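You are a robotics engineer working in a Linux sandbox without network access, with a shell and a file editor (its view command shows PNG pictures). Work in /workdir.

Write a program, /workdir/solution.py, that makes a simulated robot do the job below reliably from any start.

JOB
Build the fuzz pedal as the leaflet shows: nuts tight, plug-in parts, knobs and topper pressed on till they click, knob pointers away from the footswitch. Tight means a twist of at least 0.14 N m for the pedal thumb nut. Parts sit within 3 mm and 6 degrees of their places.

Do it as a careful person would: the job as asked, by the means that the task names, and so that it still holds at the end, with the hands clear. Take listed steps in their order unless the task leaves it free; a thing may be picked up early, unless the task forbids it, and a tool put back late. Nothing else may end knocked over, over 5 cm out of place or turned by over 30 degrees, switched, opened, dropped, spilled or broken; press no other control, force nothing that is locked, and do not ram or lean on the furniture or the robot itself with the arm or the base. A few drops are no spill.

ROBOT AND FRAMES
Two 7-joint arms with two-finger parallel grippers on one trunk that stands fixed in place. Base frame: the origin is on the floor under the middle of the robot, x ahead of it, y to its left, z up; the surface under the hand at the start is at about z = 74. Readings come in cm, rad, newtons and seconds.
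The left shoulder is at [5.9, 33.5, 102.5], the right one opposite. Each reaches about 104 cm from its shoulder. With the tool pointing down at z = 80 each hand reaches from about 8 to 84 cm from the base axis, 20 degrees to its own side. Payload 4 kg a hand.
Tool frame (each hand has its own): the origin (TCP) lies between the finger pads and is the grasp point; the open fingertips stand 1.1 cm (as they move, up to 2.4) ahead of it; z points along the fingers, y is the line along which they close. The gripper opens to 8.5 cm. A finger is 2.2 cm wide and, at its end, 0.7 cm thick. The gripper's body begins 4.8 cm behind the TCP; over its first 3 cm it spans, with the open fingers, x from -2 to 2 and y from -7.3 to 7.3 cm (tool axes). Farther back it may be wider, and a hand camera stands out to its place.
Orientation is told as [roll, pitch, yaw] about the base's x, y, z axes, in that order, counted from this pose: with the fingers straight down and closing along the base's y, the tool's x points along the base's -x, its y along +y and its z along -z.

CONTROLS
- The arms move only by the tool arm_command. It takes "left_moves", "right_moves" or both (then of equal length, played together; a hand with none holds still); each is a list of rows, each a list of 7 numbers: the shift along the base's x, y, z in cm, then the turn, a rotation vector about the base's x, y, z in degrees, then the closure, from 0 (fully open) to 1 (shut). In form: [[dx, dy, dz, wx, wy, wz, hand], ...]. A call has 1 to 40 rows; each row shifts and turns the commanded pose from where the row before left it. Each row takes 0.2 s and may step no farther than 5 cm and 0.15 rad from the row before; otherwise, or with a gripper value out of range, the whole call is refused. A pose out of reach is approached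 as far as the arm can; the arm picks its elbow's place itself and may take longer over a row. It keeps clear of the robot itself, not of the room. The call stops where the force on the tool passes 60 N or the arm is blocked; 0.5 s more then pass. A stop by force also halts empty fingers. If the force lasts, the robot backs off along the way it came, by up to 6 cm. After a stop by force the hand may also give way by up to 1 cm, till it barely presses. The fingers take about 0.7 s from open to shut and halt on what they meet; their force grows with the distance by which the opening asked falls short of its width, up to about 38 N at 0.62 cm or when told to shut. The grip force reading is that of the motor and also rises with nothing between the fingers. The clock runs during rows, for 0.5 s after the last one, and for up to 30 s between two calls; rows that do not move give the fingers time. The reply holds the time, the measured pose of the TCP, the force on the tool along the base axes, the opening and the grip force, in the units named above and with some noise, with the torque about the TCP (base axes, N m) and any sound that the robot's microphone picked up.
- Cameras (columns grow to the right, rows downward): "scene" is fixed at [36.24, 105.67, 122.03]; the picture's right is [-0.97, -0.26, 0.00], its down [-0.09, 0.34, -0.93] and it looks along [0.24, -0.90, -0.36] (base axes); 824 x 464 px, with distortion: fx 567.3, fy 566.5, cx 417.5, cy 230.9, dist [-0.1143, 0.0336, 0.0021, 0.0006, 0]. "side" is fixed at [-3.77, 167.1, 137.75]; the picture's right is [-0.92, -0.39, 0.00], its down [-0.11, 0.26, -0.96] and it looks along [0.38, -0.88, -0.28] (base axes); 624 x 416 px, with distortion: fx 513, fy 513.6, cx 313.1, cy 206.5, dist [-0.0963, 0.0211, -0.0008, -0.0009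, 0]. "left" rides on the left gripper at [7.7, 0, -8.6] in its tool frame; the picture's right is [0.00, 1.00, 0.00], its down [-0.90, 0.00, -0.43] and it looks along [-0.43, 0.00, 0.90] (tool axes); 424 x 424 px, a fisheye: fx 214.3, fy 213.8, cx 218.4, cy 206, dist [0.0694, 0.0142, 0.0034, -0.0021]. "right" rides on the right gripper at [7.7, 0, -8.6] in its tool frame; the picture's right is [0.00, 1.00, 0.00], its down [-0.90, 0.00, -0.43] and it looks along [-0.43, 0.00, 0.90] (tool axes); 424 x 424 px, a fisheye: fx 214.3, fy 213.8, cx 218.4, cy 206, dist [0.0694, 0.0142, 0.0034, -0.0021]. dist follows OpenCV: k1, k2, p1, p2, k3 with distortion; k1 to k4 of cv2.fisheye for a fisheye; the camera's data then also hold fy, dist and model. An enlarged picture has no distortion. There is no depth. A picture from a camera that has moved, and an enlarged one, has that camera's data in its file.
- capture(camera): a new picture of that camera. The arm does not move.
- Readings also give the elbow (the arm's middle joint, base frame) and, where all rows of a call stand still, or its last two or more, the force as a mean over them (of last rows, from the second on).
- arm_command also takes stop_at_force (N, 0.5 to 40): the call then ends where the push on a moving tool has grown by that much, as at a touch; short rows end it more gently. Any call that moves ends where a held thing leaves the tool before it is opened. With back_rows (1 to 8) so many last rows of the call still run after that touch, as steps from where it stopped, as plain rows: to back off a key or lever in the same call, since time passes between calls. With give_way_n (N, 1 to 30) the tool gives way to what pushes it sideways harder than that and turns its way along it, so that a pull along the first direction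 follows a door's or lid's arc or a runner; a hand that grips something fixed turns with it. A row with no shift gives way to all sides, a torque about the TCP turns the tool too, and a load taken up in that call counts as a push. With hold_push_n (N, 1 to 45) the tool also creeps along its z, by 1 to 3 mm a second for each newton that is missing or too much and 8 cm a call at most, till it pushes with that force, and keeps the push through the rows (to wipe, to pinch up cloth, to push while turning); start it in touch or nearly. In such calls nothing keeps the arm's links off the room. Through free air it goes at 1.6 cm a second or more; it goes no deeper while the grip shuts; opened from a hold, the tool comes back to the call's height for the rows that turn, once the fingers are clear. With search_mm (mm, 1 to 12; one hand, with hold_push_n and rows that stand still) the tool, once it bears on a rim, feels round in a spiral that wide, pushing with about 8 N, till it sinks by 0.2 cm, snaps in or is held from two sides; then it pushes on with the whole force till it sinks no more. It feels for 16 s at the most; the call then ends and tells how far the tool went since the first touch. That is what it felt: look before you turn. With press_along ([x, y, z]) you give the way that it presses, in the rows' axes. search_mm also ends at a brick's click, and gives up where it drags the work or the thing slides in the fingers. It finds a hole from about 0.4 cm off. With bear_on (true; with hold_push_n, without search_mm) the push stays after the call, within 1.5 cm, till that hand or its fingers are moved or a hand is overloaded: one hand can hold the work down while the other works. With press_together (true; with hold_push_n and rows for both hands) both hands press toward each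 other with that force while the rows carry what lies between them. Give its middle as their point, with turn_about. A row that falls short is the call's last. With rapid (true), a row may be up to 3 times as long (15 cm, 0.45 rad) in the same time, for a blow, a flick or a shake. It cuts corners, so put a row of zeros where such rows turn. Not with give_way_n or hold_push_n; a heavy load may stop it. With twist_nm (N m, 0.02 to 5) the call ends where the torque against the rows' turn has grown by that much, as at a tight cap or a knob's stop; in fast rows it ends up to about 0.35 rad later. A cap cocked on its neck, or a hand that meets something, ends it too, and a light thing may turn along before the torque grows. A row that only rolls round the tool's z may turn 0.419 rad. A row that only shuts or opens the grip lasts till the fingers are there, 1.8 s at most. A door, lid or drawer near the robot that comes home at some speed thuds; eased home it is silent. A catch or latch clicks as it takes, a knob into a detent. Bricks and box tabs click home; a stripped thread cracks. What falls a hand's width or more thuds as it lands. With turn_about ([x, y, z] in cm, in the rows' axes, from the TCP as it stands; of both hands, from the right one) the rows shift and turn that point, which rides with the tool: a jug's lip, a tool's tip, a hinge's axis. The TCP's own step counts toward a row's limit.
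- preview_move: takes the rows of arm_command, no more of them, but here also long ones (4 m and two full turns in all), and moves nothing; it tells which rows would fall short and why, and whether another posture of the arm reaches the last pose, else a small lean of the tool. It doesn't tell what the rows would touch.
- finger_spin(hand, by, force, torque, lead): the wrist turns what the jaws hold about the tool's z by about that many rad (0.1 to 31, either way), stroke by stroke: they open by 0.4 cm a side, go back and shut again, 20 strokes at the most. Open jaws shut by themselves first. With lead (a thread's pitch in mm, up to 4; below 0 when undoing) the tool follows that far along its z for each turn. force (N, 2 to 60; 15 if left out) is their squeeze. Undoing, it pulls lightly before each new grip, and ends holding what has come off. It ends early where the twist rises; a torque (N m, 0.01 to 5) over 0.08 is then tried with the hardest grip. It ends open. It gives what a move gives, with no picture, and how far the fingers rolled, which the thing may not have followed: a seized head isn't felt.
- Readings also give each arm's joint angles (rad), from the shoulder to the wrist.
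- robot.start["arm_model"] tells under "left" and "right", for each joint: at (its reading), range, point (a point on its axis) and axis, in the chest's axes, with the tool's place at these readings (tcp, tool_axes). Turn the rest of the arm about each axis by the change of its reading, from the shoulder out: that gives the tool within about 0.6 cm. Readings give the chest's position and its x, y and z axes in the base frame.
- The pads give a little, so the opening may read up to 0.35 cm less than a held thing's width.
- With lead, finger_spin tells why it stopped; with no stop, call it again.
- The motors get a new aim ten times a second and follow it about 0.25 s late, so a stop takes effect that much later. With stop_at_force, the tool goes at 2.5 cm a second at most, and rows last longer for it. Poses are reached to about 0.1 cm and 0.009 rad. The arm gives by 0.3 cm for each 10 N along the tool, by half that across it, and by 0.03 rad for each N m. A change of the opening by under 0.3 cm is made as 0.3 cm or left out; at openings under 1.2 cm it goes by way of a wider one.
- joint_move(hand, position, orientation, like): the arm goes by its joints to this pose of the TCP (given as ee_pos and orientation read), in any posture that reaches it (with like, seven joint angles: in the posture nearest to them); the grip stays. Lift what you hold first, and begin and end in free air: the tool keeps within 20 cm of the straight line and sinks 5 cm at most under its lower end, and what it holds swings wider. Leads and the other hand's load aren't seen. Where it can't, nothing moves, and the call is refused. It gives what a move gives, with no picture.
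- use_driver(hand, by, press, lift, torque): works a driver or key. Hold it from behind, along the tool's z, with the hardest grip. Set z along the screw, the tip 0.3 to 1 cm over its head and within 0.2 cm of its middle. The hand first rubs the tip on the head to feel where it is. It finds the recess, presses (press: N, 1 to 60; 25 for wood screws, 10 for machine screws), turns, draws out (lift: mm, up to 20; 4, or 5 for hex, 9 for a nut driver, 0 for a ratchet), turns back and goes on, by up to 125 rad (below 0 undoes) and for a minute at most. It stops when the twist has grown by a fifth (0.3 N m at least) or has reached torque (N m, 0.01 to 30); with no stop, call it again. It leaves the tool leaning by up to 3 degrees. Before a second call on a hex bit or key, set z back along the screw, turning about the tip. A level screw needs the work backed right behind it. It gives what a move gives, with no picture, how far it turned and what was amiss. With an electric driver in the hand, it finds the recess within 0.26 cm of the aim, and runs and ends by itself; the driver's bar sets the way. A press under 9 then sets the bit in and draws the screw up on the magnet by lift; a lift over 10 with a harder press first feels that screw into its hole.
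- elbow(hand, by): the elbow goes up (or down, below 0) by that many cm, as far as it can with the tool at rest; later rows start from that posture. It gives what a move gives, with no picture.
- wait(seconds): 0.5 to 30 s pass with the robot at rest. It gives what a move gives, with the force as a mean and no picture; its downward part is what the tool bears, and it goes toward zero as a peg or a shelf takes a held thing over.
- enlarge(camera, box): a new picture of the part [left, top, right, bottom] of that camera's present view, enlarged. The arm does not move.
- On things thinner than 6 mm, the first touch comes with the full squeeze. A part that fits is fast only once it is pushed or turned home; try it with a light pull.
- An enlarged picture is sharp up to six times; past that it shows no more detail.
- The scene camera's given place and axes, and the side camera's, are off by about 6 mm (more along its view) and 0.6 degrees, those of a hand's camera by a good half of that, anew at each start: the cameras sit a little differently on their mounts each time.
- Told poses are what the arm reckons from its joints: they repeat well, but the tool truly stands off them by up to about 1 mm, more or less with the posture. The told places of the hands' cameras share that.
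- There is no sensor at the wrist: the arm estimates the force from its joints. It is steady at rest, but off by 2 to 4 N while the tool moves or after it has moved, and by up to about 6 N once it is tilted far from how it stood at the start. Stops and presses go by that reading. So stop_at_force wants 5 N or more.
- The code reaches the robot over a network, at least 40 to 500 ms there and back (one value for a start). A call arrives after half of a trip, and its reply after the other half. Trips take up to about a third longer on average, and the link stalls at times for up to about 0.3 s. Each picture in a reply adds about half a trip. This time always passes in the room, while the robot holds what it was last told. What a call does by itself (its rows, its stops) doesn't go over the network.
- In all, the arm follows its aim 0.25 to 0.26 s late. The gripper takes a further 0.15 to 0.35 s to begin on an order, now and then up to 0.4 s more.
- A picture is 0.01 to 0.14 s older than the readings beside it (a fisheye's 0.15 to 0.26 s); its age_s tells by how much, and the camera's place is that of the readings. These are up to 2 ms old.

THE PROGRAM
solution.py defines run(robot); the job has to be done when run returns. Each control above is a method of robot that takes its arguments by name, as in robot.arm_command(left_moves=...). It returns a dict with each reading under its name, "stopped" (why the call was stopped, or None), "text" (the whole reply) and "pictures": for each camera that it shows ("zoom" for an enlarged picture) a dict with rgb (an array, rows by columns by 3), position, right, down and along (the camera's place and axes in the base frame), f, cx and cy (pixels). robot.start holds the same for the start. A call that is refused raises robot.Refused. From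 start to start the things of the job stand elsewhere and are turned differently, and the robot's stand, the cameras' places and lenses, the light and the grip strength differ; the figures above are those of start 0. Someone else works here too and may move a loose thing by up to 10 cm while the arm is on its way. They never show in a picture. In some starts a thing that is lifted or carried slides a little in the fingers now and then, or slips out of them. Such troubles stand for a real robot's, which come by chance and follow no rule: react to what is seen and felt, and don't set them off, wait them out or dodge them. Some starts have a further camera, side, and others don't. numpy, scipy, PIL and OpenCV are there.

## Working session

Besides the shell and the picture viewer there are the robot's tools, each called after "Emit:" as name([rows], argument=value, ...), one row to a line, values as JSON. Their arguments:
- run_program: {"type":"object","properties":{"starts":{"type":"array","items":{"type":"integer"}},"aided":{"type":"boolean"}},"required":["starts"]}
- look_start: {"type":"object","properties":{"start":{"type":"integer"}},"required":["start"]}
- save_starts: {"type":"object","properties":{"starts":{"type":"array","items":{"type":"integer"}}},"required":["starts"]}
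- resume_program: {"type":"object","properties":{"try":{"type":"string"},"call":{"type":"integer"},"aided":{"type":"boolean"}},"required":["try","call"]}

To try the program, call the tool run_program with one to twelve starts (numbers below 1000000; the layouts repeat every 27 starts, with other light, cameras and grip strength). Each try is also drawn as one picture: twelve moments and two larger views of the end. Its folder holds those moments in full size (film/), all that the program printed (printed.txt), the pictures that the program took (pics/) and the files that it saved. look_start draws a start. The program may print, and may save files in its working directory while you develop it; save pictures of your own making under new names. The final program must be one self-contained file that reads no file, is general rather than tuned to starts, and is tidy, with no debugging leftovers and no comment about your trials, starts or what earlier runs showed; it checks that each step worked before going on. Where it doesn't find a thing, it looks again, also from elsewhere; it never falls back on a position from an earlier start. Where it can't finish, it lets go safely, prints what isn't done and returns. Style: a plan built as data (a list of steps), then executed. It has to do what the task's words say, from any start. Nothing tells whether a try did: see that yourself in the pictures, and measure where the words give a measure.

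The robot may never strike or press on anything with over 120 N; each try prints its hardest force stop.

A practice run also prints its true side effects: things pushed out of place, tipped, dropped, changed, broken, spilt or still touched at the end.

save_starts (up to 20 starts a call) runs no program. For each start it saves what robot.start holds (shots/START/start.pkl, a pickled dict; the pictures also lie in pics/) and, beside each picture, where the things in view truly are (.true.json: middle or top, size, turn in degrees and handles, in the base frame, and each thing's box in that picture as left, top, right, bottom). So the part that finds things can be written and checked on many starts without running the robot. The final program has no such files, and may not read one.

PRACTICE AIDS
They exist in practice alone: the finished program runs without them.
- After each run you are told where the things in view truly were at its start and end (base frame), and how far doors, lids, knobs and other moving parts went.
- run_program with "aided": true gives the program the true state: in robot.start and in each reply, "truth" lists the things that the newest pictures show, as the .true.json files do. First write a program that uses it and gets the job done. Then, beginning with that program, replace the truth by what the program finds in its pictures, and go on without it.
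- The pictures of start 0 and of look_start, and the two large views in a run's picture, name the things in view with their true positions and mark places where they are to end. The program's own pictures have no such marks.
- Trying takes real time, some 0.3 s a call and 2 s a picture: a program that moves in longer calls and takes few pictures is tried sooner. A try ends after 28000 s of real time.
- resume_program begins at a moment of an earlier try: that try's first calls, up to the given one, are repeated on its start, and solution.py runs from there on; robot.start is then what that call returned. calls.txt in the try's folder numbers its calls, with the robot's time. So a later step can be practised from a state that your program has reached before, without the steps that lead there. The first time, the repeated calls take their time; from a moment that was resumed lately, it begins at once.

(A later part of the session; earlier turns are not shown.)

```bash
cd /workdir && cat src/p70_builder.py
```

```text
# ---------------------------------------------------------------------------- building the pedal

NUT_PITCH_MM, NUT_TORQUE = 0.8, 0.2
EASY_STRETCH = 71.3
ATTEMPTS = 8
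PUSHES, YIELD, ENTERED = (6, 9, 12, 16, 20, 24, 28, 33, 39, 45), 0.013, 0.12
OUTLINE = lattice(1, 0, 1) * [8.5, 6.75, 0]

# What shows the pedal's pose, by the last big part put on, and the tips that stand through the face plate.
SIGHTS = {kind: Shape(marks=kind.shape.drawn + posts, bulk=kind.shape.solid + posts, step=0.12)
          for kind, posts in ((BASE, []), (BOARD, BASE.shape.drawn[1:]), (FACE, []))}
TIPS = {kind: Shape([Cone(radius, FACE_TOP + 0.3, top - bevel, rims=(False, True))], [Ring(radius - bevel, top)], step=0.03)
        for kinds, radius, top, bevel in (([NUT], 0.215, POST_TOP, 0.085), (KNOBS, 0.3, 5.61, 0.1), ([TOPPER], 0.5, 5.88, 0.12))
        for kind in kinds}


@dataclass
class Step:
    """One line of the plan. seat is the part's place in the pedal, lead_in how far above it the two first meet."""
    action: str
    kind: Kind = None
    seat: tuple = (0, 0, 0)
    lead_in: float = 0.0

    def __str__(self):
        return f"{self.action} the {self.kind.name}" if self.kind else self.action.replace("_", " ")


class Builder(Handler):
    """Carries out the steps of a plan."""

    def __init__(self, rig):
        super().__init__(rig)
        self.pedal_home = None

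    def seat_of(self, step):
        return self.bench.pedal @ pose(step.seat)

    # Getting a part to its seat.

    def choose(self, step, seats, leaning, begun):
        """Of the parts of a kind the handiest one, its next move and whether that ends at the seat."""
        things = [thing for thing in self.bench.loose if thing.kind is step.kind]
        for thing in sorted(things, key=lambda thing: (thing is not begun, not thing.sure, gap(thing.pose, self.bench.pedal))):
            move, final = Planner(self.bench, thing).route(seats, leaning)
            if move:
                return thing, move, final
        self.bench.loose, self.last_seen = [thing for thing in self.bench.loose if thing not in things], None
        raise Trouble(f"there is no way to take hold of the {step.kind.name}" if things else f"no {step.kind.name} is to be seen")

    def fetch(self, step, leaning=in_good_view, spare=0.0):
        """Gets a part into a hand in such a way that it can go to its seat."""
        thing = None
        for _ in range(5):
            seats = seat_poses(step.kind, shifted(self.seat_of(step), spare * Z))
            thing, move, final = self.choose(step, seats, leaning, thing)
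            if final and step.kind in PLATES:
                self.hover(shifted(move.target, (step.lead_in - 2) * Z), move)
                self.sight_pedal(move.hand)
            self.pick_up(thing, move)
            if final:
                return move
            thing = self.set_down(move.hand, move.target)
        raise Trouble(f"the {step.kind.name} does not come to lie the right way")

    def sight_pedal(self, hand, place=None):
        """Measures the pedal's pose afresh from where the hand is, with a closer look at a place in it."""
        bench = self.bench
        host = [kind for kind, _ in bench.built if kind in SIGHTS][-1]
        views = [bench.picture(hand, at(bench.pedal, host.shape.skin), 0.8, [host, BASE])]
        if place is not None:
            views.append(bench.picture(hand, at(bench.pedal, place), 2.2, [host, BASE]))
        result = refit(views, SIGHTS[host], bench.pedal, (0.2, 0.4, 0.7), (0.5, 0.5, 0.1, 0.004, 0.004, 0.1))
        if result.score < 0.4:
            bench.astray = True
            raise Trouble("the pedal is no longer where it was")
        anchor = at(result.pose, POST_TOP * Z if place is None else place)
        bench.pedal = turned(result.pose, turn_between(result.pose[:3, 2], Z), anchor)
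        return views[-1]

    def sight_seat(self, hand, step, over):
        """The seat's pose, as seen with the part held just beside it."""
        back = -unit(flat(over[:3, 0]))
        mouth = np.add(step.seat, (step.lead_in + step.kind.shape.skin[:, 2].min()) * Z)
        hand.travel(shifted(over, 2.2 * back))
        views = [self.sight_pedal(hand, mouth)]
        if step.kind in TIPS:
            aside = max((back * 7, np.cross(Z, back) * 5, np.cross(back, Z) * 5), key=lambda way: -hand.strain(shifted(over, way)))
            hand.slide(shifted(over, aside), rest=3)
            views.append(self.bench.picture(hand, at(self.bench.pedal, mouth), 1.5, [FACE, BASE, BOARD]))
            views[0].screens = [screen for screen in views[0].screens if screen[0] is not BOARD.shape]
            foot = self.bench.pedal @ pose([*step.seat[:2], 0])
            result = refit(views, TIPS[step.kind], foot, (0.08, 0.15, 0.25), (0.15, 0.15, 0.2, 1e-4, 1e-4, 1e-4))
            if result.score > 0.4:
                return shifted(self.seat_of(step), result.pose[:3, 3] - foot[:3, 3])
        return self.seat_of(step)

    def line_up(self, step, move):
        """Brings the held part just over its seat; gives the tool's pose with the part seated."""
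        hand, load = move.hand, move.hand.load
        planned = nearest_alike(step.kind, self.seat_of(step), move.target)
        top = max(at(thing.pose, thing.kind.shape.skin)[:, 2].max() for thing in self.bench.in_pedal)
        rise = top + 1.0 - at(planned, step.kind.hull)[:, 2].min()
        over = shifted(planned @ inv(load.held), rise * Z)
        if hand.burdened:
            hand.travel(over)
        seat = self.seat_of(step) if hand.burdened else self.sight_seat(hand, step, over)
        self.look_at_load(hand)
        tool = nearest_alike(step.kind, seat, hand.pose @ load.held) @ inv(load.held)
        hand.slide(shifted(tool, rise * Z))
        if rise > step.lead_in + 2 and self.descend(hand, shifted(tool, (step.lead_in + 1.2) * Z), 8) > 0.4:
            raise Trouble(f"the {step.kind.name} met something on its way to its seat")
        self.steady(hand, shifted(tool, (step.lead_in + 0.4) * Z))
        return tool

    def wiggle(self, hand, radius, push=TOUCH):
        """Presses the held part down lightly while moving it about, so that it finds its way."""
        start, middle = hand.aim, (hand.aim @ hand.load.held)[:3, 3]
        poses = []
        for k in range(1, 17):
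            swing = min(1, k / 3, (16 - k) / 3)
            T = turned(start, swing * 0.4 * DEG * np.sin(0.53 * k) * Z, middle)
            poses.append(shifted(T, swing * radius * np.array([np.sin(1.31 * k), np.sin(0.83 * k), 0])))
        hand.follow(poses, hold_push_n=push, press_along=DOWNWARD)

    def work_in(self, hand, tool, enough, radii=(0.1, 0.15, 0.15, 0.2, 0.25, 0.2)):
        """Lowers the held part; tells whether the tool got within enough of the given pose."""
        for radius in radii:
            self.descend(hand, shifted(hand.aim, (tool[2, 3] - hand.aim[2, 3]) * Z))
            if hand.pose[2, 3] - tool[2, 3] > enough:
                self.wiggle(hand, radius)
            if not pinches(hand, hand.load.grip):
                raise Trouble(f"the {hand.load.kind.name} has left the fingers")
            if hand.pose[2, 3] - tool[2, 3] <= enough:
                return True
        return False

    @property
    def clicked(self):
        return self.rig.heard("snap", "click")

    def push_home(self, hand, touched=np.inf):
        """Pushes down ever harder till it clicks; tells whether the part went in below the level where it touched.

        Under a push the arm yields away from its shoulder, so it is drawn back by as much.
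        """
        start = hand.pose[:3, 3]
        for before, push in itertools.pairwise(PUSHES):
            if self.clicked:
                break
            if before > 15 and touched - hand.pose[2, 3] < ENTERED:
                return False
            back = YIELD * (push - before) * unit(flat(hand.shoulder - start)) + 0.7 * flat(start - hand.pose[:3, 3])
            hand.follow([shifted(hand.aim, back)], 4, hold_push_n=push, press_along=DOWNWARD)
        return True

    def push_with_fingertips(self, hand, step):
        """Presses on a part that stands in its seat but has not clicked."""
        top = at(self.seat_of(step), step.kind.shape.skin[:, 2].max() * Z)
        tools = []
        for tilt in np.arange(0, 31, 5) * DEG:
            axes = tool_axes(yaw_of(top - hand.shoulder), tilt)
            tools.append(pose(top - axes @ [-PAD_HALF * (tilt > 0), 0, tip_of(0)], axes))
        tool = min(tools, key=lambda T: max(hand.strain(T), 0.5))
        hand.set_opening(0, now=False)
        hand.travel(shifted(tool, HOVER * Z))
        self.steady(hand, shifted(tool, (step.lead_in + 0.6) * Z))
        self.descend(hand, shifted(hand.aim, -(step.lead_in + 0.8) * Z))
        self.push_home(hand)
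        hand.slide(shifted(hand.aim, 2.5 * Z), 0.9)
        hand.set_opening(3)
        if not self.clicked:
            raise Trouble(f"the {step.kind.name} does not click home")

    def check_seated(self, hand, step):
        """Notes a part that was let go as built in, if it sits in its seat."""
        self.look_at_seat(hand, step, 0.5)
        self.bench.built.append((step.kind, pose(step.seat)))

    def look_at_seat(self, hand, step, within):
        bench, shape, seat = self.bench, step.kind.shape, self.seat_of(step)
        hand.slide(shifted(hand.aim, 2.5 * Z), rest=3)
        view = bench.picture(hand, at(seat, shape.skin), 1.0, [BASE, BOARD] if step.kind in PLATES else [])
        result = refit([view], shape, seat, (0.15, 0.35), (0.3, 0.3, 0.1, 0.01, 0.01, 0.05))
        self.last_seen = seat[:3, 3]
        if result.points > 20 and (result.score < 0.3 or gap(result.pose, seat) > within):
            raise Trouble(f"the {step.kind.name} does not sit in its seat")

    # The actions of the plan.

    def get_ready(self, _step):
        for hand in self.rig.hands:
            hand.calibrate()

    def lay(self, step):
        """Lowers a part onto its posts or into its place and lets go."""
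        spare = 0.5 if step.kind is SPACER else 0.0
        move = self.fetch(step, spare=spare)
        tool = self.line_up(step, move)
        if not self.work_in(move.hand, shifted(tool, spare * Z), 0.4):
            raise Trouble(f"the {step.kind.name} does not go into its seat")
        if not spare:
            self.work_in(move.hand, shifted(tool, -0.1 * Z), 0.2, (0.1, 0.15))
        self.let_go(move.hand)
        self.check_seated(move.hand, step)

    def press(self, step):
        """Sets a part into its seat and presses till it clicks."""
        move = self.fetch(step)
        hand = move.hand
        tool = self.line_up(step, move)
        self.rig.sounds = ""
        self.descend(hand, tool)
        touched = hand.pose[2, 3]
        for radius in (0.1, 0.15, 0.2, 0.25, 0):
            if self.push_home(hand, touched) or not radius:
                break
            self.wiggle(hand, radius)
        if not self.clicked and touched - hand.pose[2, 3] < ENTERED:
            raise Trouble(f"the {step.kind.name} does not find its way in")
        self.let_go(hand)
        if not self.clicked:
            self.look_at_seat(hand, step, 0.9)
            self.push_with_fingertips(hand, step)
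        self.check_seated(hand, step)

    def screw(self, step):
        """Sets a nut on its post and spins it down till it is tight."""
        if self.stretch(self.seat_of(step)[:3, 3]) > EASY_STRETCH + 0.7:
            self.pedal_home = self.bench.pedal if self.pedal_home is None else self.pedal_home
            self.slide_pedal(self.berth(step))
        move = self.fetch(step, straight_down)
        hand = move.hand
        tool = self.line_up(step, move)
        if not self.work_in(hand, tool, step.lead_in - 0.22):
            raise Trouble("the nut does not go onto its post")
        hand.load, self.last_seen = None, self.seat_of(step)[:3, 3]
        for _ in range(4):
            text = self.rig.call("finger_spin", hand=hand.name, by=25, lead=NUT_PITCH_MM, torque=NUT_TORQUE)["text"]
            if "stopped" in text:
                break
        hand.aim = hand.pose
        short = hand.pose[2, 3] - tool[2, 3]
        self.let_go(hand)
        if "torque asked for" not in text or short > 0.45:
            raise Trouble("the nut did not come tight on the face plate")
        self.check_seated(hand, step)

    def slide_back(self, _step):
        if self.pedal_home is not None:
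            self.slide_pedal(self.pedal_home)

    # Bringing the posts within reach of an upright hand.

    def stretch(self, place):
        return min(hand.forearm(place + 5.5 * Z, -Z)[1] for hand in self.rig.hands)

    def track(self, T, margin):
        """The part of the bench that the pedal passes over on its way to the pose T."""
        corners = np.concatenate([at(S, OUTLINE) for S in [self.bench.pedal] + straight(self.bench.pedal, T, 5)])
        return cv2.dilate(paint(np.zeros(EXTENT, np.uint8), corners, 1), disc(margin)) > 0

    def berth(self, step):
        """A place on the mat where an upright hand reaches the step's post, and the other bare ones if it can."""
        bench, ranked = self.bench, []
        bare = [(*xy, step.seat[2]) for xy in POSTS if not any(k is NUT and np.allclose(T[:2, 3], xy) for k, T in bench.built)]
        for dx, dy, yaw in itertools.product(np.arange(-20, 1, 0.5), np.arange(-24, 25, 1.0), np.array([0, -12, 12, -25, 25]) * DEG):
            T = shifted(turned(bench.pedal, yaw * Z, bench.pedal[:3, 3]), [dx, dy, 0])
            if (abs(at(inv(bench.mat.pose) @ T, OUTLINE)[:, :2]) < MAT_HALF).all():
                beyond = [max(0.0, self.stretch(at(T, seat)) - EASY_STRETCH) for seat in [step.seat] + bare]
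                if beyond[0] < 0.6:
                    ranked.append((np.hypot(dx, dy) + 25 * abs(yaw) + sum(min(15 * b, 12) for b in beyond), T))
        fixed = bench.heights(bench.fixtures + [t for t in bench.loose if t.kind in PLATES]) > bench.mat.place[2] + 0.2
        best = (np.inf, None)
        for cost, T in sorted(ranked, key=lambda entry: entry[0]):
            if cost < best[0] and not (self.track(T, 0.35) & fixed).any():
                best = min(best, (cost + 3 * len(self.in_the_way(T)), T), key=lambda entry: entry[0])
        if best[1] is None:
            raise Trouble("there is no room to bring the pedal within reach")
        return best[1]

    def in_the_way(self, T):
        track = self.track(T, 0.6)
        return [thing for thing in self.bench.loose if track[cells(at(thing.pose, thing.kind.shape.skin))].any()]

    def slide_pedal(self, T):
        """Clears the way and slides the pedal over the mat by its handle."""
        bench = self.bench
        for thing in self.in_the_way(T):
            move, _ = Planner(bench, thing).route([], None, self.track(T, 4.5))
            if move is None:
                raise Trouble(f"the {thing.kind.name} is in the pedal's way")
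            self.pick_up(thing, move)
            self.set_down(move.hand, move.target)
        face = Thing(FACE, bench.pedal)
        planner = Planner(bench, face, [t for t in bench.things if t.kind is not FACE] + Planner.bulk_of(face))
        move = planner.transfer(planner.picks(face.pose), [T])
        if move is None:
            raise Trouble("no hand can slide the pedal by its handle")
        hand = move.hand
        self.hover(face.pose, move)
        self.sight_pedal(hand)
        face.pose = bench.pedal
        self.take_hold(face, move)
        held = inv(hand.pose) @ face.pose
        stopped = hand.slide(shifted(T, (face.pose[2, 3] - T[2, 3]) * Z) @ inv(held), 0.5, rest=2, stop_at_force=18)
        bench.pedal = level(shifted(hand.pose @ held, (face.pose[2, 3] - (hand.pose @ held)[2, 3]) * Z))
        self.let_go(hand)
        hand.follow([], 2)
        self.sight_pedal(hand)
        if stopped or np.linalg.norm(flat(bench.pedal[:3, 3] - T[:3, 3])) > 1:
            raise Trouble("the pedal did not slide all the way")

    # Going through the plan.

    def perform(self, step, wanted):
        """Does a step, beginning it again after a trouble; tells whether it is done."""
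        for _ in range(ATTEMPTS):
            try:
                self.free_hands()
                if step.kind:
                    self.restock(wanted)
                getattr(self, step.action)(step)
                return True
            except Trouble as trouble:
                print(f"Trying to {step}: {trouble}.")
        return False

    def withdraw(self):
        with suppress(Trouble):
            self.free_hands()
        for hand in sorted(self.rig.hands, key=lambda hand: hand.pose[2, 3]):
            with suppress(Trouble):
                hand.go_over(hand.home)


PLAN = [Step("get_ready"),
        *(Step("lay", SPACER, (*xy, 0.6), POST_TOP) for xy in POSTS),
        Step("lay", BOARD, lead_in=POST_TOP - 1.2),
        Step("press", MODULE, (*MODULE_SOCKET, 2.61), 0.5),
        *(Step("press", TRANSISTOR, (*xy, 2.56), 0.5) for xy in SOCKETS),
        Step("lay", BATTERY, (*CRADLE, 2.21), 0.6),
        Step("lay", FRAME, lead_in=1.4),
        Step("lay", FACE, lead_in=1.9),
        *(Step("screw", NUT, (*xy, FACE_TOP + 0.6), POST_TOP - FACE_TOP) for xy in POSTS[::-1]),
        Step("slide_back"),
        Step("press", TOPPER, (*FOOTSWITCH, 5.7), 0.8),
        *(Step("press", knob, (*xy, 5.5), 1.0) for knob, xy in zip(KNOBS, POTS))]


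def run(robot):
    builder = Builder(Rig(robot))
    for number, step in enumerate(PLAN):
        if not builder.perform(step, [later.kind for later in PLAN[number:]]):
            print("Not done: " + "; ".join(map(str, PLAN[number:])) + ".")
            break
    else:
        print("The pedal is built.")
    builder.withdraw()
```

```bash
cd /workdir && cat src/p00_head.py src/p15_models.py src/p30_hands.py
```

```text
"""Builds the fuzz pedal of the leaflet with two arms and their hand cameras.

Lengths are in cm and angles in rad. A pose is a 4 x 4 matrix. A part's own z points up as it
sits in the pedal; the pedal's own x points from the footswitch to the knobs.
"""
import itertools
from contextlib import suppress
from dataclasses import dataclass
from functools import cache, cached_property

import cv2
import numpy as np
from scipy import ndimage
from scipy.spatial.transform import Rotation

X, Y, Z = np.eye(3)
DEG = np.pi / 180


# ---------------------------------------------------------------------------- poses

def unit(v):
    v = np.asarray(v, float)
    return v / np.maximum(np.linalg.norm(v, axis=-1, keepdims=True), 1e-9)


def rot(vector):
    return cv2.Rodrigues(np.asarray(vector, float))[0]


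def rotvec(matrix):
    return Rotation.from_matrix(matrix[:3, :3]).as_rotvec()


def pose(position=(0, 0, 0), axes=None):
    out = np.eye(4)
    out[:3, 3] = position
    if axes is not None:
        out[:3, :3] = axes
    return out


def inv(T):
    return pose(-T[:3, :3].T @ T[:3, 3], T[:3, :3].T)


def at(T, points):
    return np.asarray(points, float) @ T[:3, :3].T + T[:3, 3]


def shifted(T, shift):
    return pose(T[:3, 3] + shift, T[:3, :3])


def turned(T, vector, about):
    R = rot(vector)
    return pose(about + R @ (T[:3, 3] - about), R @ T[:3, :3])


def angle(a, b):
    return float(np.arccos(np.clip(unit(a) @ unit(b), -1, 1)))


def turn_between(a, b):
    """The shortest turn that takes direction a to direction b, as a rotation vector."""
    axis = np.cross(a, b)
    if np.linalg.norm(axis) < 1e-8:
        axis = np.cross(a, X if abs(unit(a)[0]) < 0.9 else Y)
    return unit(axis) * angle(a, b)


def heading(yaw):
    return np.array([np.cos(yaw), np.sin(yaw), 0.0])


def yaw_of(v):
    return float(np.arctan2(v[1], v[0]))


def wrap(a):
    return (a + np.pi) % (2 * np.pi) - np.pi


def flat(v):
    return np.array([v[0], v[1], 0.0])


def level(T):
    return pose(T[:3, 3], rot(turn_between(T[:3, 2], Z)) @ T[:3, :3])


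def gap(a, b):
    return float(np.linalg.norm(a[:3, 3] - b[:3, 3]))


def swivel(a, b):
    return float(np.linalg.norm(rotvec(inv(a) @ b)))

# ---------------------------------------------------------------------------- the gripper

PAD_HALF = 1.1
FULL_OPENING = 8.53


def tip_of(opening):
    """How far the fingertips stand ahead of the TCP; they swing on links 5.75 cm long."""
    return float(np.sqrt(5.75 ** 2 - (opening / 2 - 0.57) ** 2) - 3.3)


def gripper_boxes(opening):
    tip, inner = tip_of(opening), opening / 2
    boxes = [Box((-2, 2), (-4.2, 4.2), (-4.8, -10)), Box((-3.8, 3.8), (-3.8, 3.8), (-9.8, -20)),
             Box((-5.6, -3), (-1.7, 1.7), (-8, -12.2)), Box((6, 8.8), (-1.4, 1.4), (-8.4, -12)),
             Box((3, 9.8), (-1.4, 1.4), (-9.6, -13)), Box((0, 7.7), (-4.6, 4.6), (-13.8, -17)),
             Box((-4.8, 4.8), (-4.8, 4.8), (-20, -36))]
    for s in (-1, 1):
        boxes += [Box((-PAD_HALF, PAD_HALF), (s * inner, s * (inner + 0.68)), (tip, tip - 3.8)),
                  Box((-0.85, 0.85), (s * (inner + 0.6), s * (inner + 1.35)), (tip - 0.65, tip - 3.8)),
                  Box((-1.4, 1.4), (s * (inner + 0.1), s * (inner + 2.2)), (tip - 3.7, tip - 5)),
                  Box((-1.7, 1.7), (s * (inner + 0.1), s * (inner + 3.5)), (tip - 4.4, tip - 6.5)),
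                  Box((-2, 2), (s * min(inner + 0.05, 1.5), s * (6.4 + opening / 8)), (tip - 6, -10))]
    return boxes


def gripper_shape(opening):
    shape = Shape()
    shape.solid = gripper_boxes(opening)[7:] + gripper_boxes(opening)[:1]
    return shape


def pad_marks(opening):
    """The lines of the two finger pads that the hand's camera sees."""
    tip, marks = tip_of(opening), []
    for s in (-1, 1):
        y = s * opening / 2
        marks += [Stroke((x, y + s * d, tip - 3.6), (x, y + s * d, tip - 0.7)) for x, d in ((1.1, 0.149), (1.1, 0.657), (-1.1, 0))]
        marks += [Stroke((1.1, y + s * 0.25, tip - 3.747), (1.1, y + s * 0.6, tip - 3.747)),
                  Stroke((1, y + s * 0.05, tip - 0.194), (1, y + s * 0.55, tip - 0.194))]
    return Shape(marks=marks, step=0.015)


# ---------------------------------------------------------------------------- the parts

POSTS = [(7, 5), (7, -5), (-7, 5), (-7, -5)]
POTS = [(3.6, 3.4), (3.6, 0), (3.6, -3.4)]
SOCKETS = [(0.6, 4.2), (0.6, -4.2)]
MODULE_SOCKET, CRADLE, FOOTSWITCH = (0.6, 0), (-2.6, 0), (-5.8, 0)
BOARD_TOP, FACE_TOP, POST_TOP = 1.36, 4.2, 5.3
UNDERSIDE = [(2, 0)]


@dataclass(eq=False)
class Kind:
    """A sort of part. same lists the half turns that leave it as it was; round ones also spin freely."""
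    name: str
    shape: Shape
    colours: tuple
    same: tuple = ()
    round: bool = False

    @cached_property
    def hull(self):
        """Points all over the part, its pins or legs included."""
        return np.concatenate([self.shape.skin] + PRONGS.get(self, []))


def spacer_shape():
    return Shape([Cone(0.7, -0.6, 0.6)], [Ring(0.3, 0.6), Ring(0.3, -0.6, side=-1)])


def nut_shape():
    return Shape([Cone(1.035, -0.3, 0.6), Cone(0.645, -0.6, -0.3, rims=(True, False))],
                 [Ring(0.28, 0.6), Ring(0.28, -0.6, side=-1)])


def transistor_shape():
    legs = [Stroke((*xy, -0.68), (*xy, -1.08)) for xy in 0.2 * circle(0.2, 1)[0][::2, :2]]
    return Shape([Cone(0.45, -0.49, 0.575, rims=(False, True)), Cone(0.51, -0.6, -0.49, sides=False)],
                 hints=legs, step=0.06)


def module_shape():
    pins = [Stroke((0, y + side, -0.7), (0, y + side, -1.12)) for y in np.linspace(-0.7, 0.7, 6) for side in (-0.06, 0.06)]
    return Shape([Box((-0.59, 0.59), (-1.09, 1.09), (-0.64, 0.64))], hints=pins, step=0.08)


def battery_shape():
    band = []
    for y, s in itertools.product((-0.65, 0.65), (-1, 1)):
        band += [Stroke((-1.2, y, s * 0.85), (1.2, y, s * 0.85), s * Z), Stroke((s * 1.3, y, -0.75), (s * 1.3, y, 0.75), s * X)]
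    return Shape([Box((-1.265, 1.265), (-2.37, 2.37), (-0.815, 0.815))], band)


def knob_shape():
    return Shape([Cone(1.08, -0.9, 0.88, top=0.97)], [Ring(0.33, -0.9, side=-1)])


def base_shape():
    posts = [Cone(0.24, 0.3, 5.15, xy, rims=(False, False)) for xy in POSTS]
    return Shape([Box((-8.5, 8.5), (-6.5, 6.5), (-0.3, 0), UNDERSIDE)] + posts,
                 bulk=[Cone(0.2, 5.1, POST_TOP, xy) for xy in POSTS], step=0.12)


def board_shape():
    (m, _), (c, _), (f, _), z = MODULE_SOCKET, CRADLE, FOOTSWITCH, BOARD_TOP
    solids = [Box((-8.1, 8.1), (-6.1, 6.1), (z - 0.16, z), UNDERSIDE), Box((f - 0.9, f + 0.9), (-0.9, 0.9), (z, z + 1.8)),
              Box((m - 0.6, m + 0.6), (-1.1, 1.1), (z, z + 0.6), UNDERSIDE),
              Cone(0.5, z + 3.4, z + 4.4, FOOTSWITCH, rims=(False, False))]
    solids += [Cone(0.6, z, z + 0.6, xy, rims=(False, True), sides=False) for xy in SOCKETS]
    solids += [Cone(0.85, z, z + 1.3, xy, rims=(False, True), sides=False) for xy in POTS]
    solids += [Cone(0.3, z + 3.1, z + 4.15, xy, rims=(False, False)) for xy in POTS]
    marks = [Ring(0.3, z, xy) for xy in POSTS] + [Ring(0.3, z + 0.6, xy) for xy in SOCKETS]
    bulk = [Cone(0.35, z + 1.3, z + 3.1, xy) for xy in POTS] + [Cone(0.6, z + 1.8, z + 3.4, FOOTSWITCH)]
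    for s in (-1, 1):
        bulk += [Box((c - 1.6, c + 1.6), (s * 2.5, s * 2.7), (z, z + 0.6))]
        bulk += [Box((c + t * 1.4, c + t * 1.6), (s * 0.8, s * 2.7), (z, z + 0.6)) for t in (-1, 1)]
    return Shape(solids, marks, bulk, step=0.12)


def frame_shape():
    walls, marks = [], []
    for s in (-1, 1):
        walls += [Box((-8.5, 8.5), (s * 6.25, s * 6.5), (0, 4)), Box((s * 8.25, s * 8.5), (-6.5, 6.5), (0, 4)),
                  Box((-1.8, 1.8), (s * 6.5, s * 6.75), (1.3, 2.7))]
        for x, y, z, inward in ((8.5, 6.5, 4, 0), (8.25, 6.25, 4, 0), (8.5, 6.5, 0, -1), (8.25, 6.25, 0, 1)):
            marks += [Stroke((-x, s * y, z), (x, s * y, z), -s * inward * Y if inward else Z),
                      Stroke((s * x, -y, z), (s * x, y, z), -s * inward * X if inward else Z)]
    return Shape(marks=marks, bulk=walls, step=0.12)


def face_shape():
    z = FACE_TOP
    holes = [Ring(0.3, z, xy) for xy in POSTS] + [Ring(0.45, z, xy) for xy in POTS] + [Ring(0.7, z, FOOTSWITCH)]
    handle = [Box((0.15, 0.85), (-3.8, 3.8), (z + 1.7, z + 2.4))] + [Cone(0.35, z, z + 1.7, (0.5, y)) for y in (-3.5, 3.5)]
    return Shape([Box((-8.5, 8.5), (-6.5, 6.5), (z - 0.2, z), UNDERSIDE)], holes, handle, step=0.12)


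SPACER = Kind("spacer", spacer_shape(), ("pale",), (X,), True)
NUT = Kind("thumb nut", nut_shape(), ("gold",), (), True)
TRANSISTOR = Kind("transistor", transistor_shape(), (), (), True)
MODULE = Kind("module", module_shape(), ("red",), (Z,))
BATTERY = Kind("battery", battery_shape(), ("gold", "dark"), (X, Y, Z))
TOPPER = Kind("topper", Shape([Cone(1.25, -0.6, 0.6, top=1.12)], [Ring(0.54, -0.6, side=-1)]), (), (), True)
BLACK_KNOB, TEAL_KNOB, RED_KNOB = (Kind(f"{name} knob", knob_shape(), (colour,), (), True)
                                   for name, colour in (("black", "dark"), ("teal", "teal"), ("red", "red")))
BASE = Kind("base", base_shape(), ("dark",), (Z,))
BOARD = Kind("circuit board", board_shape(), ("green",))
FRAME = Kind("wall frame", frame_shape(), ("orange",), (Z,))
FACE = Kind("face plate", face_shape(), ("pale",))
HOLDER = Kind("holder", Shape([Box((-1.5, 1.5), (-6.3, 6.3), (0, 0.8), UNDERSIDE)], step=0.12), ("dark",), (Z,))
RESTS = Kind("rests", Shape(bulk=[Box((-8.6, 8.6), (-4.2, 4.2), (0, 0.95))]), ())
MAT = Kind("mat", Shape(bulk=[Box((-16, 16), (-38, 38), (-1.1, 0))]), ("blue",))
KNOBS = [BLACK_KNOB, TEAL_KNOB, RED_KNOB]
SMALL_KINDS = [SPACER, NUT, *KNOBS, TOPPER, TRANSISTOR, MODULE, BATTERY]

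# The big parts: half their length and width, and the height of their origin over the mat as they lie ready.
PLATES = {BASE: ((8.5, 6.5), 1.08), BOARD: ((8.1, 6.1), 1.07 - BOARD_TOP), FRAME: ((8.5, 6.5), 0.0),
          FACE: ((8.5, 6.5), 1.2 - FACE_TOP), HOLDER: ((1.5, 6.3), 0.0)}
SLABS = {BASE: 0.0, BOARD: BOARD_TOP, FACE: FACE_TOP}

# Pins and legs, as corner points, and how far the axis of a tapered part dips when it lies on its side.
PRONGS = {TRANSISTOR: [Cone(0.27, -1.1, -0.6).skin(0.3)], MODULE: [Box((-0.2, 0.2), (-0.78, 0.78), (-1.15, -0.64)).skin(0.3)]}
TAPER = {TOPPER: 0.108, **{knob: 0.06 for knob in KNOBS}}

# ---------------------------------------------------------------------------- arms and cameras

TOOL_DOWN = np.diag([-1.0, 1.0, -1.0])
MOUNT = pose([7.69, 0, -8.59], np.stack([Y, unit([-0.9027, 0, -0.4303]), unit([-0.4303, 0, 0.9027])], 1))
UPPER_ARM, FOREARM, WRIST_TO_TCP = 42.1, 31.4, 31.0
FULL_STRETCH = 72.6
CARRY_LEVEL = 88.0


class Trouble(Exception):
    """A step did not go as it should."""


class OutOfReach(Trouble):
    """An arm cannot get where it would have to be."""


class Rig:
    """The robot and its latest readings."""

    def __init__(self, robot):
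        self.robot, self.readings, self.sounds = robot, dict(robot.start), ""
        self.hands = [Hand(self, "left"), Hand(self, "right")]

    def call(self, control, **arguments):
        try:
            reply = getattr(self.robot, control)(**arguments)
        except self.robot.Refused as refusal:
            raise Trouble(f"{control} was refused: {refusal}") from None
        self.readings.update(reply)
        self.sounds += reply["text"].partition("heard:")[2].partition("\n")[0]
        return reply

    def heard(self, *sounds):
        return any(sound in self.sounds for sound in sounds)


class Hand:
    def __init__(self, rig, name):
        self.rig, self.name = rig, name
        self.side = 1 if name == "left" else -1
        self.shoulder = np.add(rig.readings["arm_model"][name]["point"][1], rig.readings["chest position"])
        self.lens = rig.readings["pictures"][name]
        self.mount, self.aim, self.closure, self.load = MOUNT, self.pose, 0.0, None
        self.home = pose(self.shoulder + [40, 12 * self.side, -2], tool_axes(0, 10 * DEG))

    def reading(self, what):
        return np.array(self.rig.readings[f"{self.name}_{what}"], float)

    @property
    def pose(self):
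        return pose(self.reading("ee_pos"), Rotation.from_euler("xyz", self.reading("orientation")).as_matrix() @ TOOL_DOWN)

    @property
    def opening(self):
        return float(self.reading("opening"))

    @property
    def burdened(self):
        return self.load is not None and self.load.kind in PLATES

    # The arm, taken with its elbow up.

    def forearm(self, position, pointing):
        """The forearm's axes (up, across, along) and the distance from shoulder to wrist."""
        span = position - WRIST_TO_TCP * pointing - self.shoulder
        stretch, out = np.linalg.norm(span), unit(span)
        dip = np.arccos(np.clip((FOREARM ** 2 + stretch ** 2 - UPPER_ARM ** 2) / (2 * FOREARM * stretch), -1, 1))
        up = unit(Z - out[2] * out)
        along, up = np.cos(dip) * out - np.sin(dip) * up, np.sin(dip) * out + np.cos(dip) * up
        return np.stack([up, np.cross(along, up), along], 1), stretch

    def untwisted(self, position, pointing):
        axes = self.forearm(position, pointing)[0]
        return rot(turn_between(axes[:, 2], pointing)) @ axes

    def twist(self, T):
        """The tool's roll against the forearm: 0 with the camera on top."""
        return yaw_of(self.untwisted(T[:3, 3], T[:3, 2]).T @ T[:3, 0])

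    def strain(self, T):
        """How near a pose is to the ends of the arm's range: 0 when easy, infinite when beyond."""
        axes, stretch = self.forearm(T[:3, 3], T[:3, 2])
        up, across, along = T[:3, 2] @ axes
        bend, twist = np.arccos(np.clip(along, -1, 1)), self.twist(T)
        last_joint = twist + np.arctan(across / (-up + 1e-9)) * min(1, bend / 0.5)
        excess = np.array([(stretch - 69) / (FULL_STRETCH - 69), (38 - stretch) / 8, (bend - 1.7) / 0.25,
                           (max(abs(twist), abs(last_joint)) - 2.0) / 0.75])
        if excess.max() > 1:
            return np.inf
        return float((np.maximum(excess, 0) ** 2).sum() + max(0, 1 - bend / 0.3) * 0.5)

    def sweep(self, start, end, twist):
        """Poses from start to end, one a row, that never roll the wrist past its stop."""
        swing, target = turn_between(start[:3, 2], end[:3, 2]), self.twist(end)

        def between(s):
            position = start[:3, 3] + s * (end[:3, 3] - start[:3, 3])
            axes = self.untwisted(position, rot(s * swing) @ start[:3, 2])
            return pose(position, axes @ rot((twist + s * (target - twist)) * Z))

        count = max(1, int(np.ceil(max(gap(start, end) / 4.5, np.linalg.norm(swing) / 0.14))))
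        while True:
            poses = [start] + [between((k + 1) / count) for k in range(count)]
            worst = max(swivel(a, b) for a, b in zip(poses, poses[1:])) / 0.145
            if worst <= 1:
                return poses[1:]
            count = max(count + 1, int(count * worst))

    def present_twist(self):
        joints = self.reading("joint angles")
        felt = joints[4] + self.side * joints[6] if self.side > 0 else -joints[4] - joints[6]
        twist = self.twist(self.aim)
        return twist + 2 * np.pi * round((felt - twist) / (2 * np.pi))

    def overhead(self, T):
        """The pose at carrying height above T, drawn in toward the shoulder if the arm is too short."""
        T = shifted(T, max(0.0, CARRY_LEVEL + 2 * self.burdened - T[2, 3]) * Z)
        while self.forearm(T[:3, 3], T[:3, 2])[1] > FULL_STRETCH:
            T = shifted(T, 0.3 * unit(flat(self.shoulder + WRIST_TO_TCP * T[:3, 2] - T[:3, 3])))
        return T

    # Commands.

    def follow(self, poses, rest=0, **options):
        """Sends the tool through the poses and tells why it was stopped, if it was."""
        poses = list(poses) + [poses[-1] if poses else self.aim] * rest
        for first in range(0, len(poses), 40):
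            rows, start = [], self.aim
            for before, T in zip([start] + poses[first:], poses[first:first + 40]):
                turn = rotvec(T[:3, :3] @ before[:3, :3].T) / DEG
                rows.append([*map(float, T[:3, 3] - before[:3, 3]), *map(float, turn), self.closure])
            reply = self.rig.call("arm_command", **{f"{self.name}_moves": rows}, **options)
            self.aim, stopped = T, reply["stopped"]
            if stopped and "row's line" in stopped or not stopped and "hold_push_n" in options:
                way = unit(options.get("press_along", T[:3, 3] - start[:3, 3]))
                self.aim = shifted(T, way * (way @ (self.pose[:3, 3] - T[:3, 3])))
            elif stopped:
                self.aim = self.pose
            still = rest > 1 and not options and first + 40 >= len(poses)
            if gap(self.aim, self.pose) > (0.35 if still else 1.5) or swivel(self.aim, self.pose) > (0.025 if still else 0.1):
                self.aim = self.pose
            if stopped:
                return stopped
        return None

    def slide(self, T, step=2.5, rest=0, **options):
        """Goes straight to a pose nearby."""
        return self.follow(straight(self.aim, T, step), rest, **options)

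    def travel(self, T, rest=3):
        """Goes up to carrying height, across and down to a pose, with the other hand out of the way."""
        for other in self.rig.hands:
            if other is not self and gap(other.aim, other.home) > 1:
                other.go_over(other.home)
        self.go_over(T, rest)

    def go_over(self, T, rest=0):
        start, end = self.overhead(self.aim), self.overhead(T)
        poses = straight(start, end, 2.5) if self.burdened else self.sweep(start, end, self.present_twist())
        if gap(self.aim, start) > 0.1:
            poses = straight(self.aim, start, 3.5) + [start] + poses
        if gap(end, T) > 0.1:
            poses = poses + [end] + straight(end, T, 3)
        stopped = self.follow(poses, rest)
        if stopped:
            raise Trouble(f"the {self.name} hand was stopped on its way: {stopped}")

    def viewpoint(self, target, eye):
        """A tool pose that has the camera at eye, or as near it as the arm gets, and shows the target."""
        azimuth = yaw_of(eye - self.shoulder)
        for back in np.arange(0, 40, 1.5):
            place = eye - back * heading(azimuth)
            for tilt in np.array([15, 20, 25, 30, 35, 40]) * DEG:
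                axes = tool_axes(azimuth, tilt)
                T = pose(place - axes @ self.mount[:3, 3], axes)
                if self.strain(T) < 0.7 and angle(target - place, T[:3, 2]) < 46 * DEG:
                    return T
        raise OutOfReach(f"the {self.name} hand cannot look at {np.round(target, 1)}")

    def set_opening(self, width, now=True):
        self.closure = float(np.clip(1 - width / FULL_OPENING, 0, 1))
        if now:
            self.follow([self.aim])

    def calibrate(self):
        """Finds how the camera really sits on its mount from where it sees the finger pads."""
        toward = unit(MOUNT[:3, 3])
        for shift in (0 * X, -12 * X, 10 * X - 12 * self.side * Y):
            self.go_over(shifted(self.home, shift))
            views = []
            for width in (1.8, FULL_OPENING):
                self.set_opening(width)
                self.follow([], 2)
                tip, half = tip_of(self.opening), self.opening / 2 + 1
                view = self.look(at(self.pose, list(itertools.product((-1.1, 1.1), (-half, half), (tip, tip - 3.8)))), 0.5)
                view.camera, view.screens = MOUNT, []
                views.append(view)
            pads = [pad_marks(view.opening) for view in views]
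            depths = [pose(d * toward) for d in np.arange(-1.4, 1.4, 0.08)]
            start = scan(views, pads, depths, lattice(1.1, 0, 0.04) @ rot(turn_between(Z, toward)).T, 0.05)[0][1]
            fits = [fit(views, pads, shifted(start, d * Z), 0.12, (0.5, 0.5, 0.5, 0.012, 0.012, 0.012), np.eye(4))
                    for d in np.arange(-0.6, 0.61, 0.15)]
            result = max(fits, key=lambda each: each.score)
            if result.score > 0.7:
                self.mount = inv(result.pose) @ MOUNT
                return
        raise Trouble(f"the {self.name} camera does not show the finger pads clearly")

    def look(self, points, margin=0.0):
        """An enlarged picture of the given places."""
        tool = self.pose
        camera = tool @ self.mount
        p = at(inv(camera), np.atleast_2d(points))
        p = np.concatenate([p + margin * d for d in (X, -X, Y, -Y)])
        off_axis = np.maximum(np.hypot(p[:, 0], p[:, 1]), 1e-6)
        theta = np.arctan2(off_axis, p[:, 2])
        bent = theta * np.polyval([*self.lens["dist"][::-1], 1], theta ** 2)
        uv = p[:, :2] * (self.lens["f"] * bent / off_axis)[:, None] + [self.lens["cx"], self.lens["cy"]]
        size = len(self.lens["rgb"])
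        half = np.clip(np.ptp(uv, axis=0).max() / 2, size / 12, size / 2.6)
        middle = np.clip((uv.min(0) + uv.max(0)) / 2, half, size - half)
        box = [round(float(v)) for v in (*(middle - half), *(middle + half))]
        picture = self.rig.call("enlarge", camera=self.name, box=box)["pictures"]["zoom"]
        return View(picture, camera, tool, self.opening)


def straight(start, end, step):
    shift, turn = end[:3, 3] - start[:3, 3], rotvec(end[:3, :3] @ start[:3, :3].T)
    count = max(1, int(np.ceil(max(np.linalg.norm(shift) / step, np.linalg.norm(turn) / 0.1))))
    return [pose(start[:3, 3] + s * shift, rot(s * turn) @ start[:3, :3]) for s in np.arange(1, count + 1) / count]


def tool_axes(azimuth, tilt):
    """The tool leaning by tilt, its fingers pointing along azimuth, the camera on top."""
    return rot((azimuth + np.pi) * Z) @ rot(tilt * Y) @ TOOL_DOWN
```

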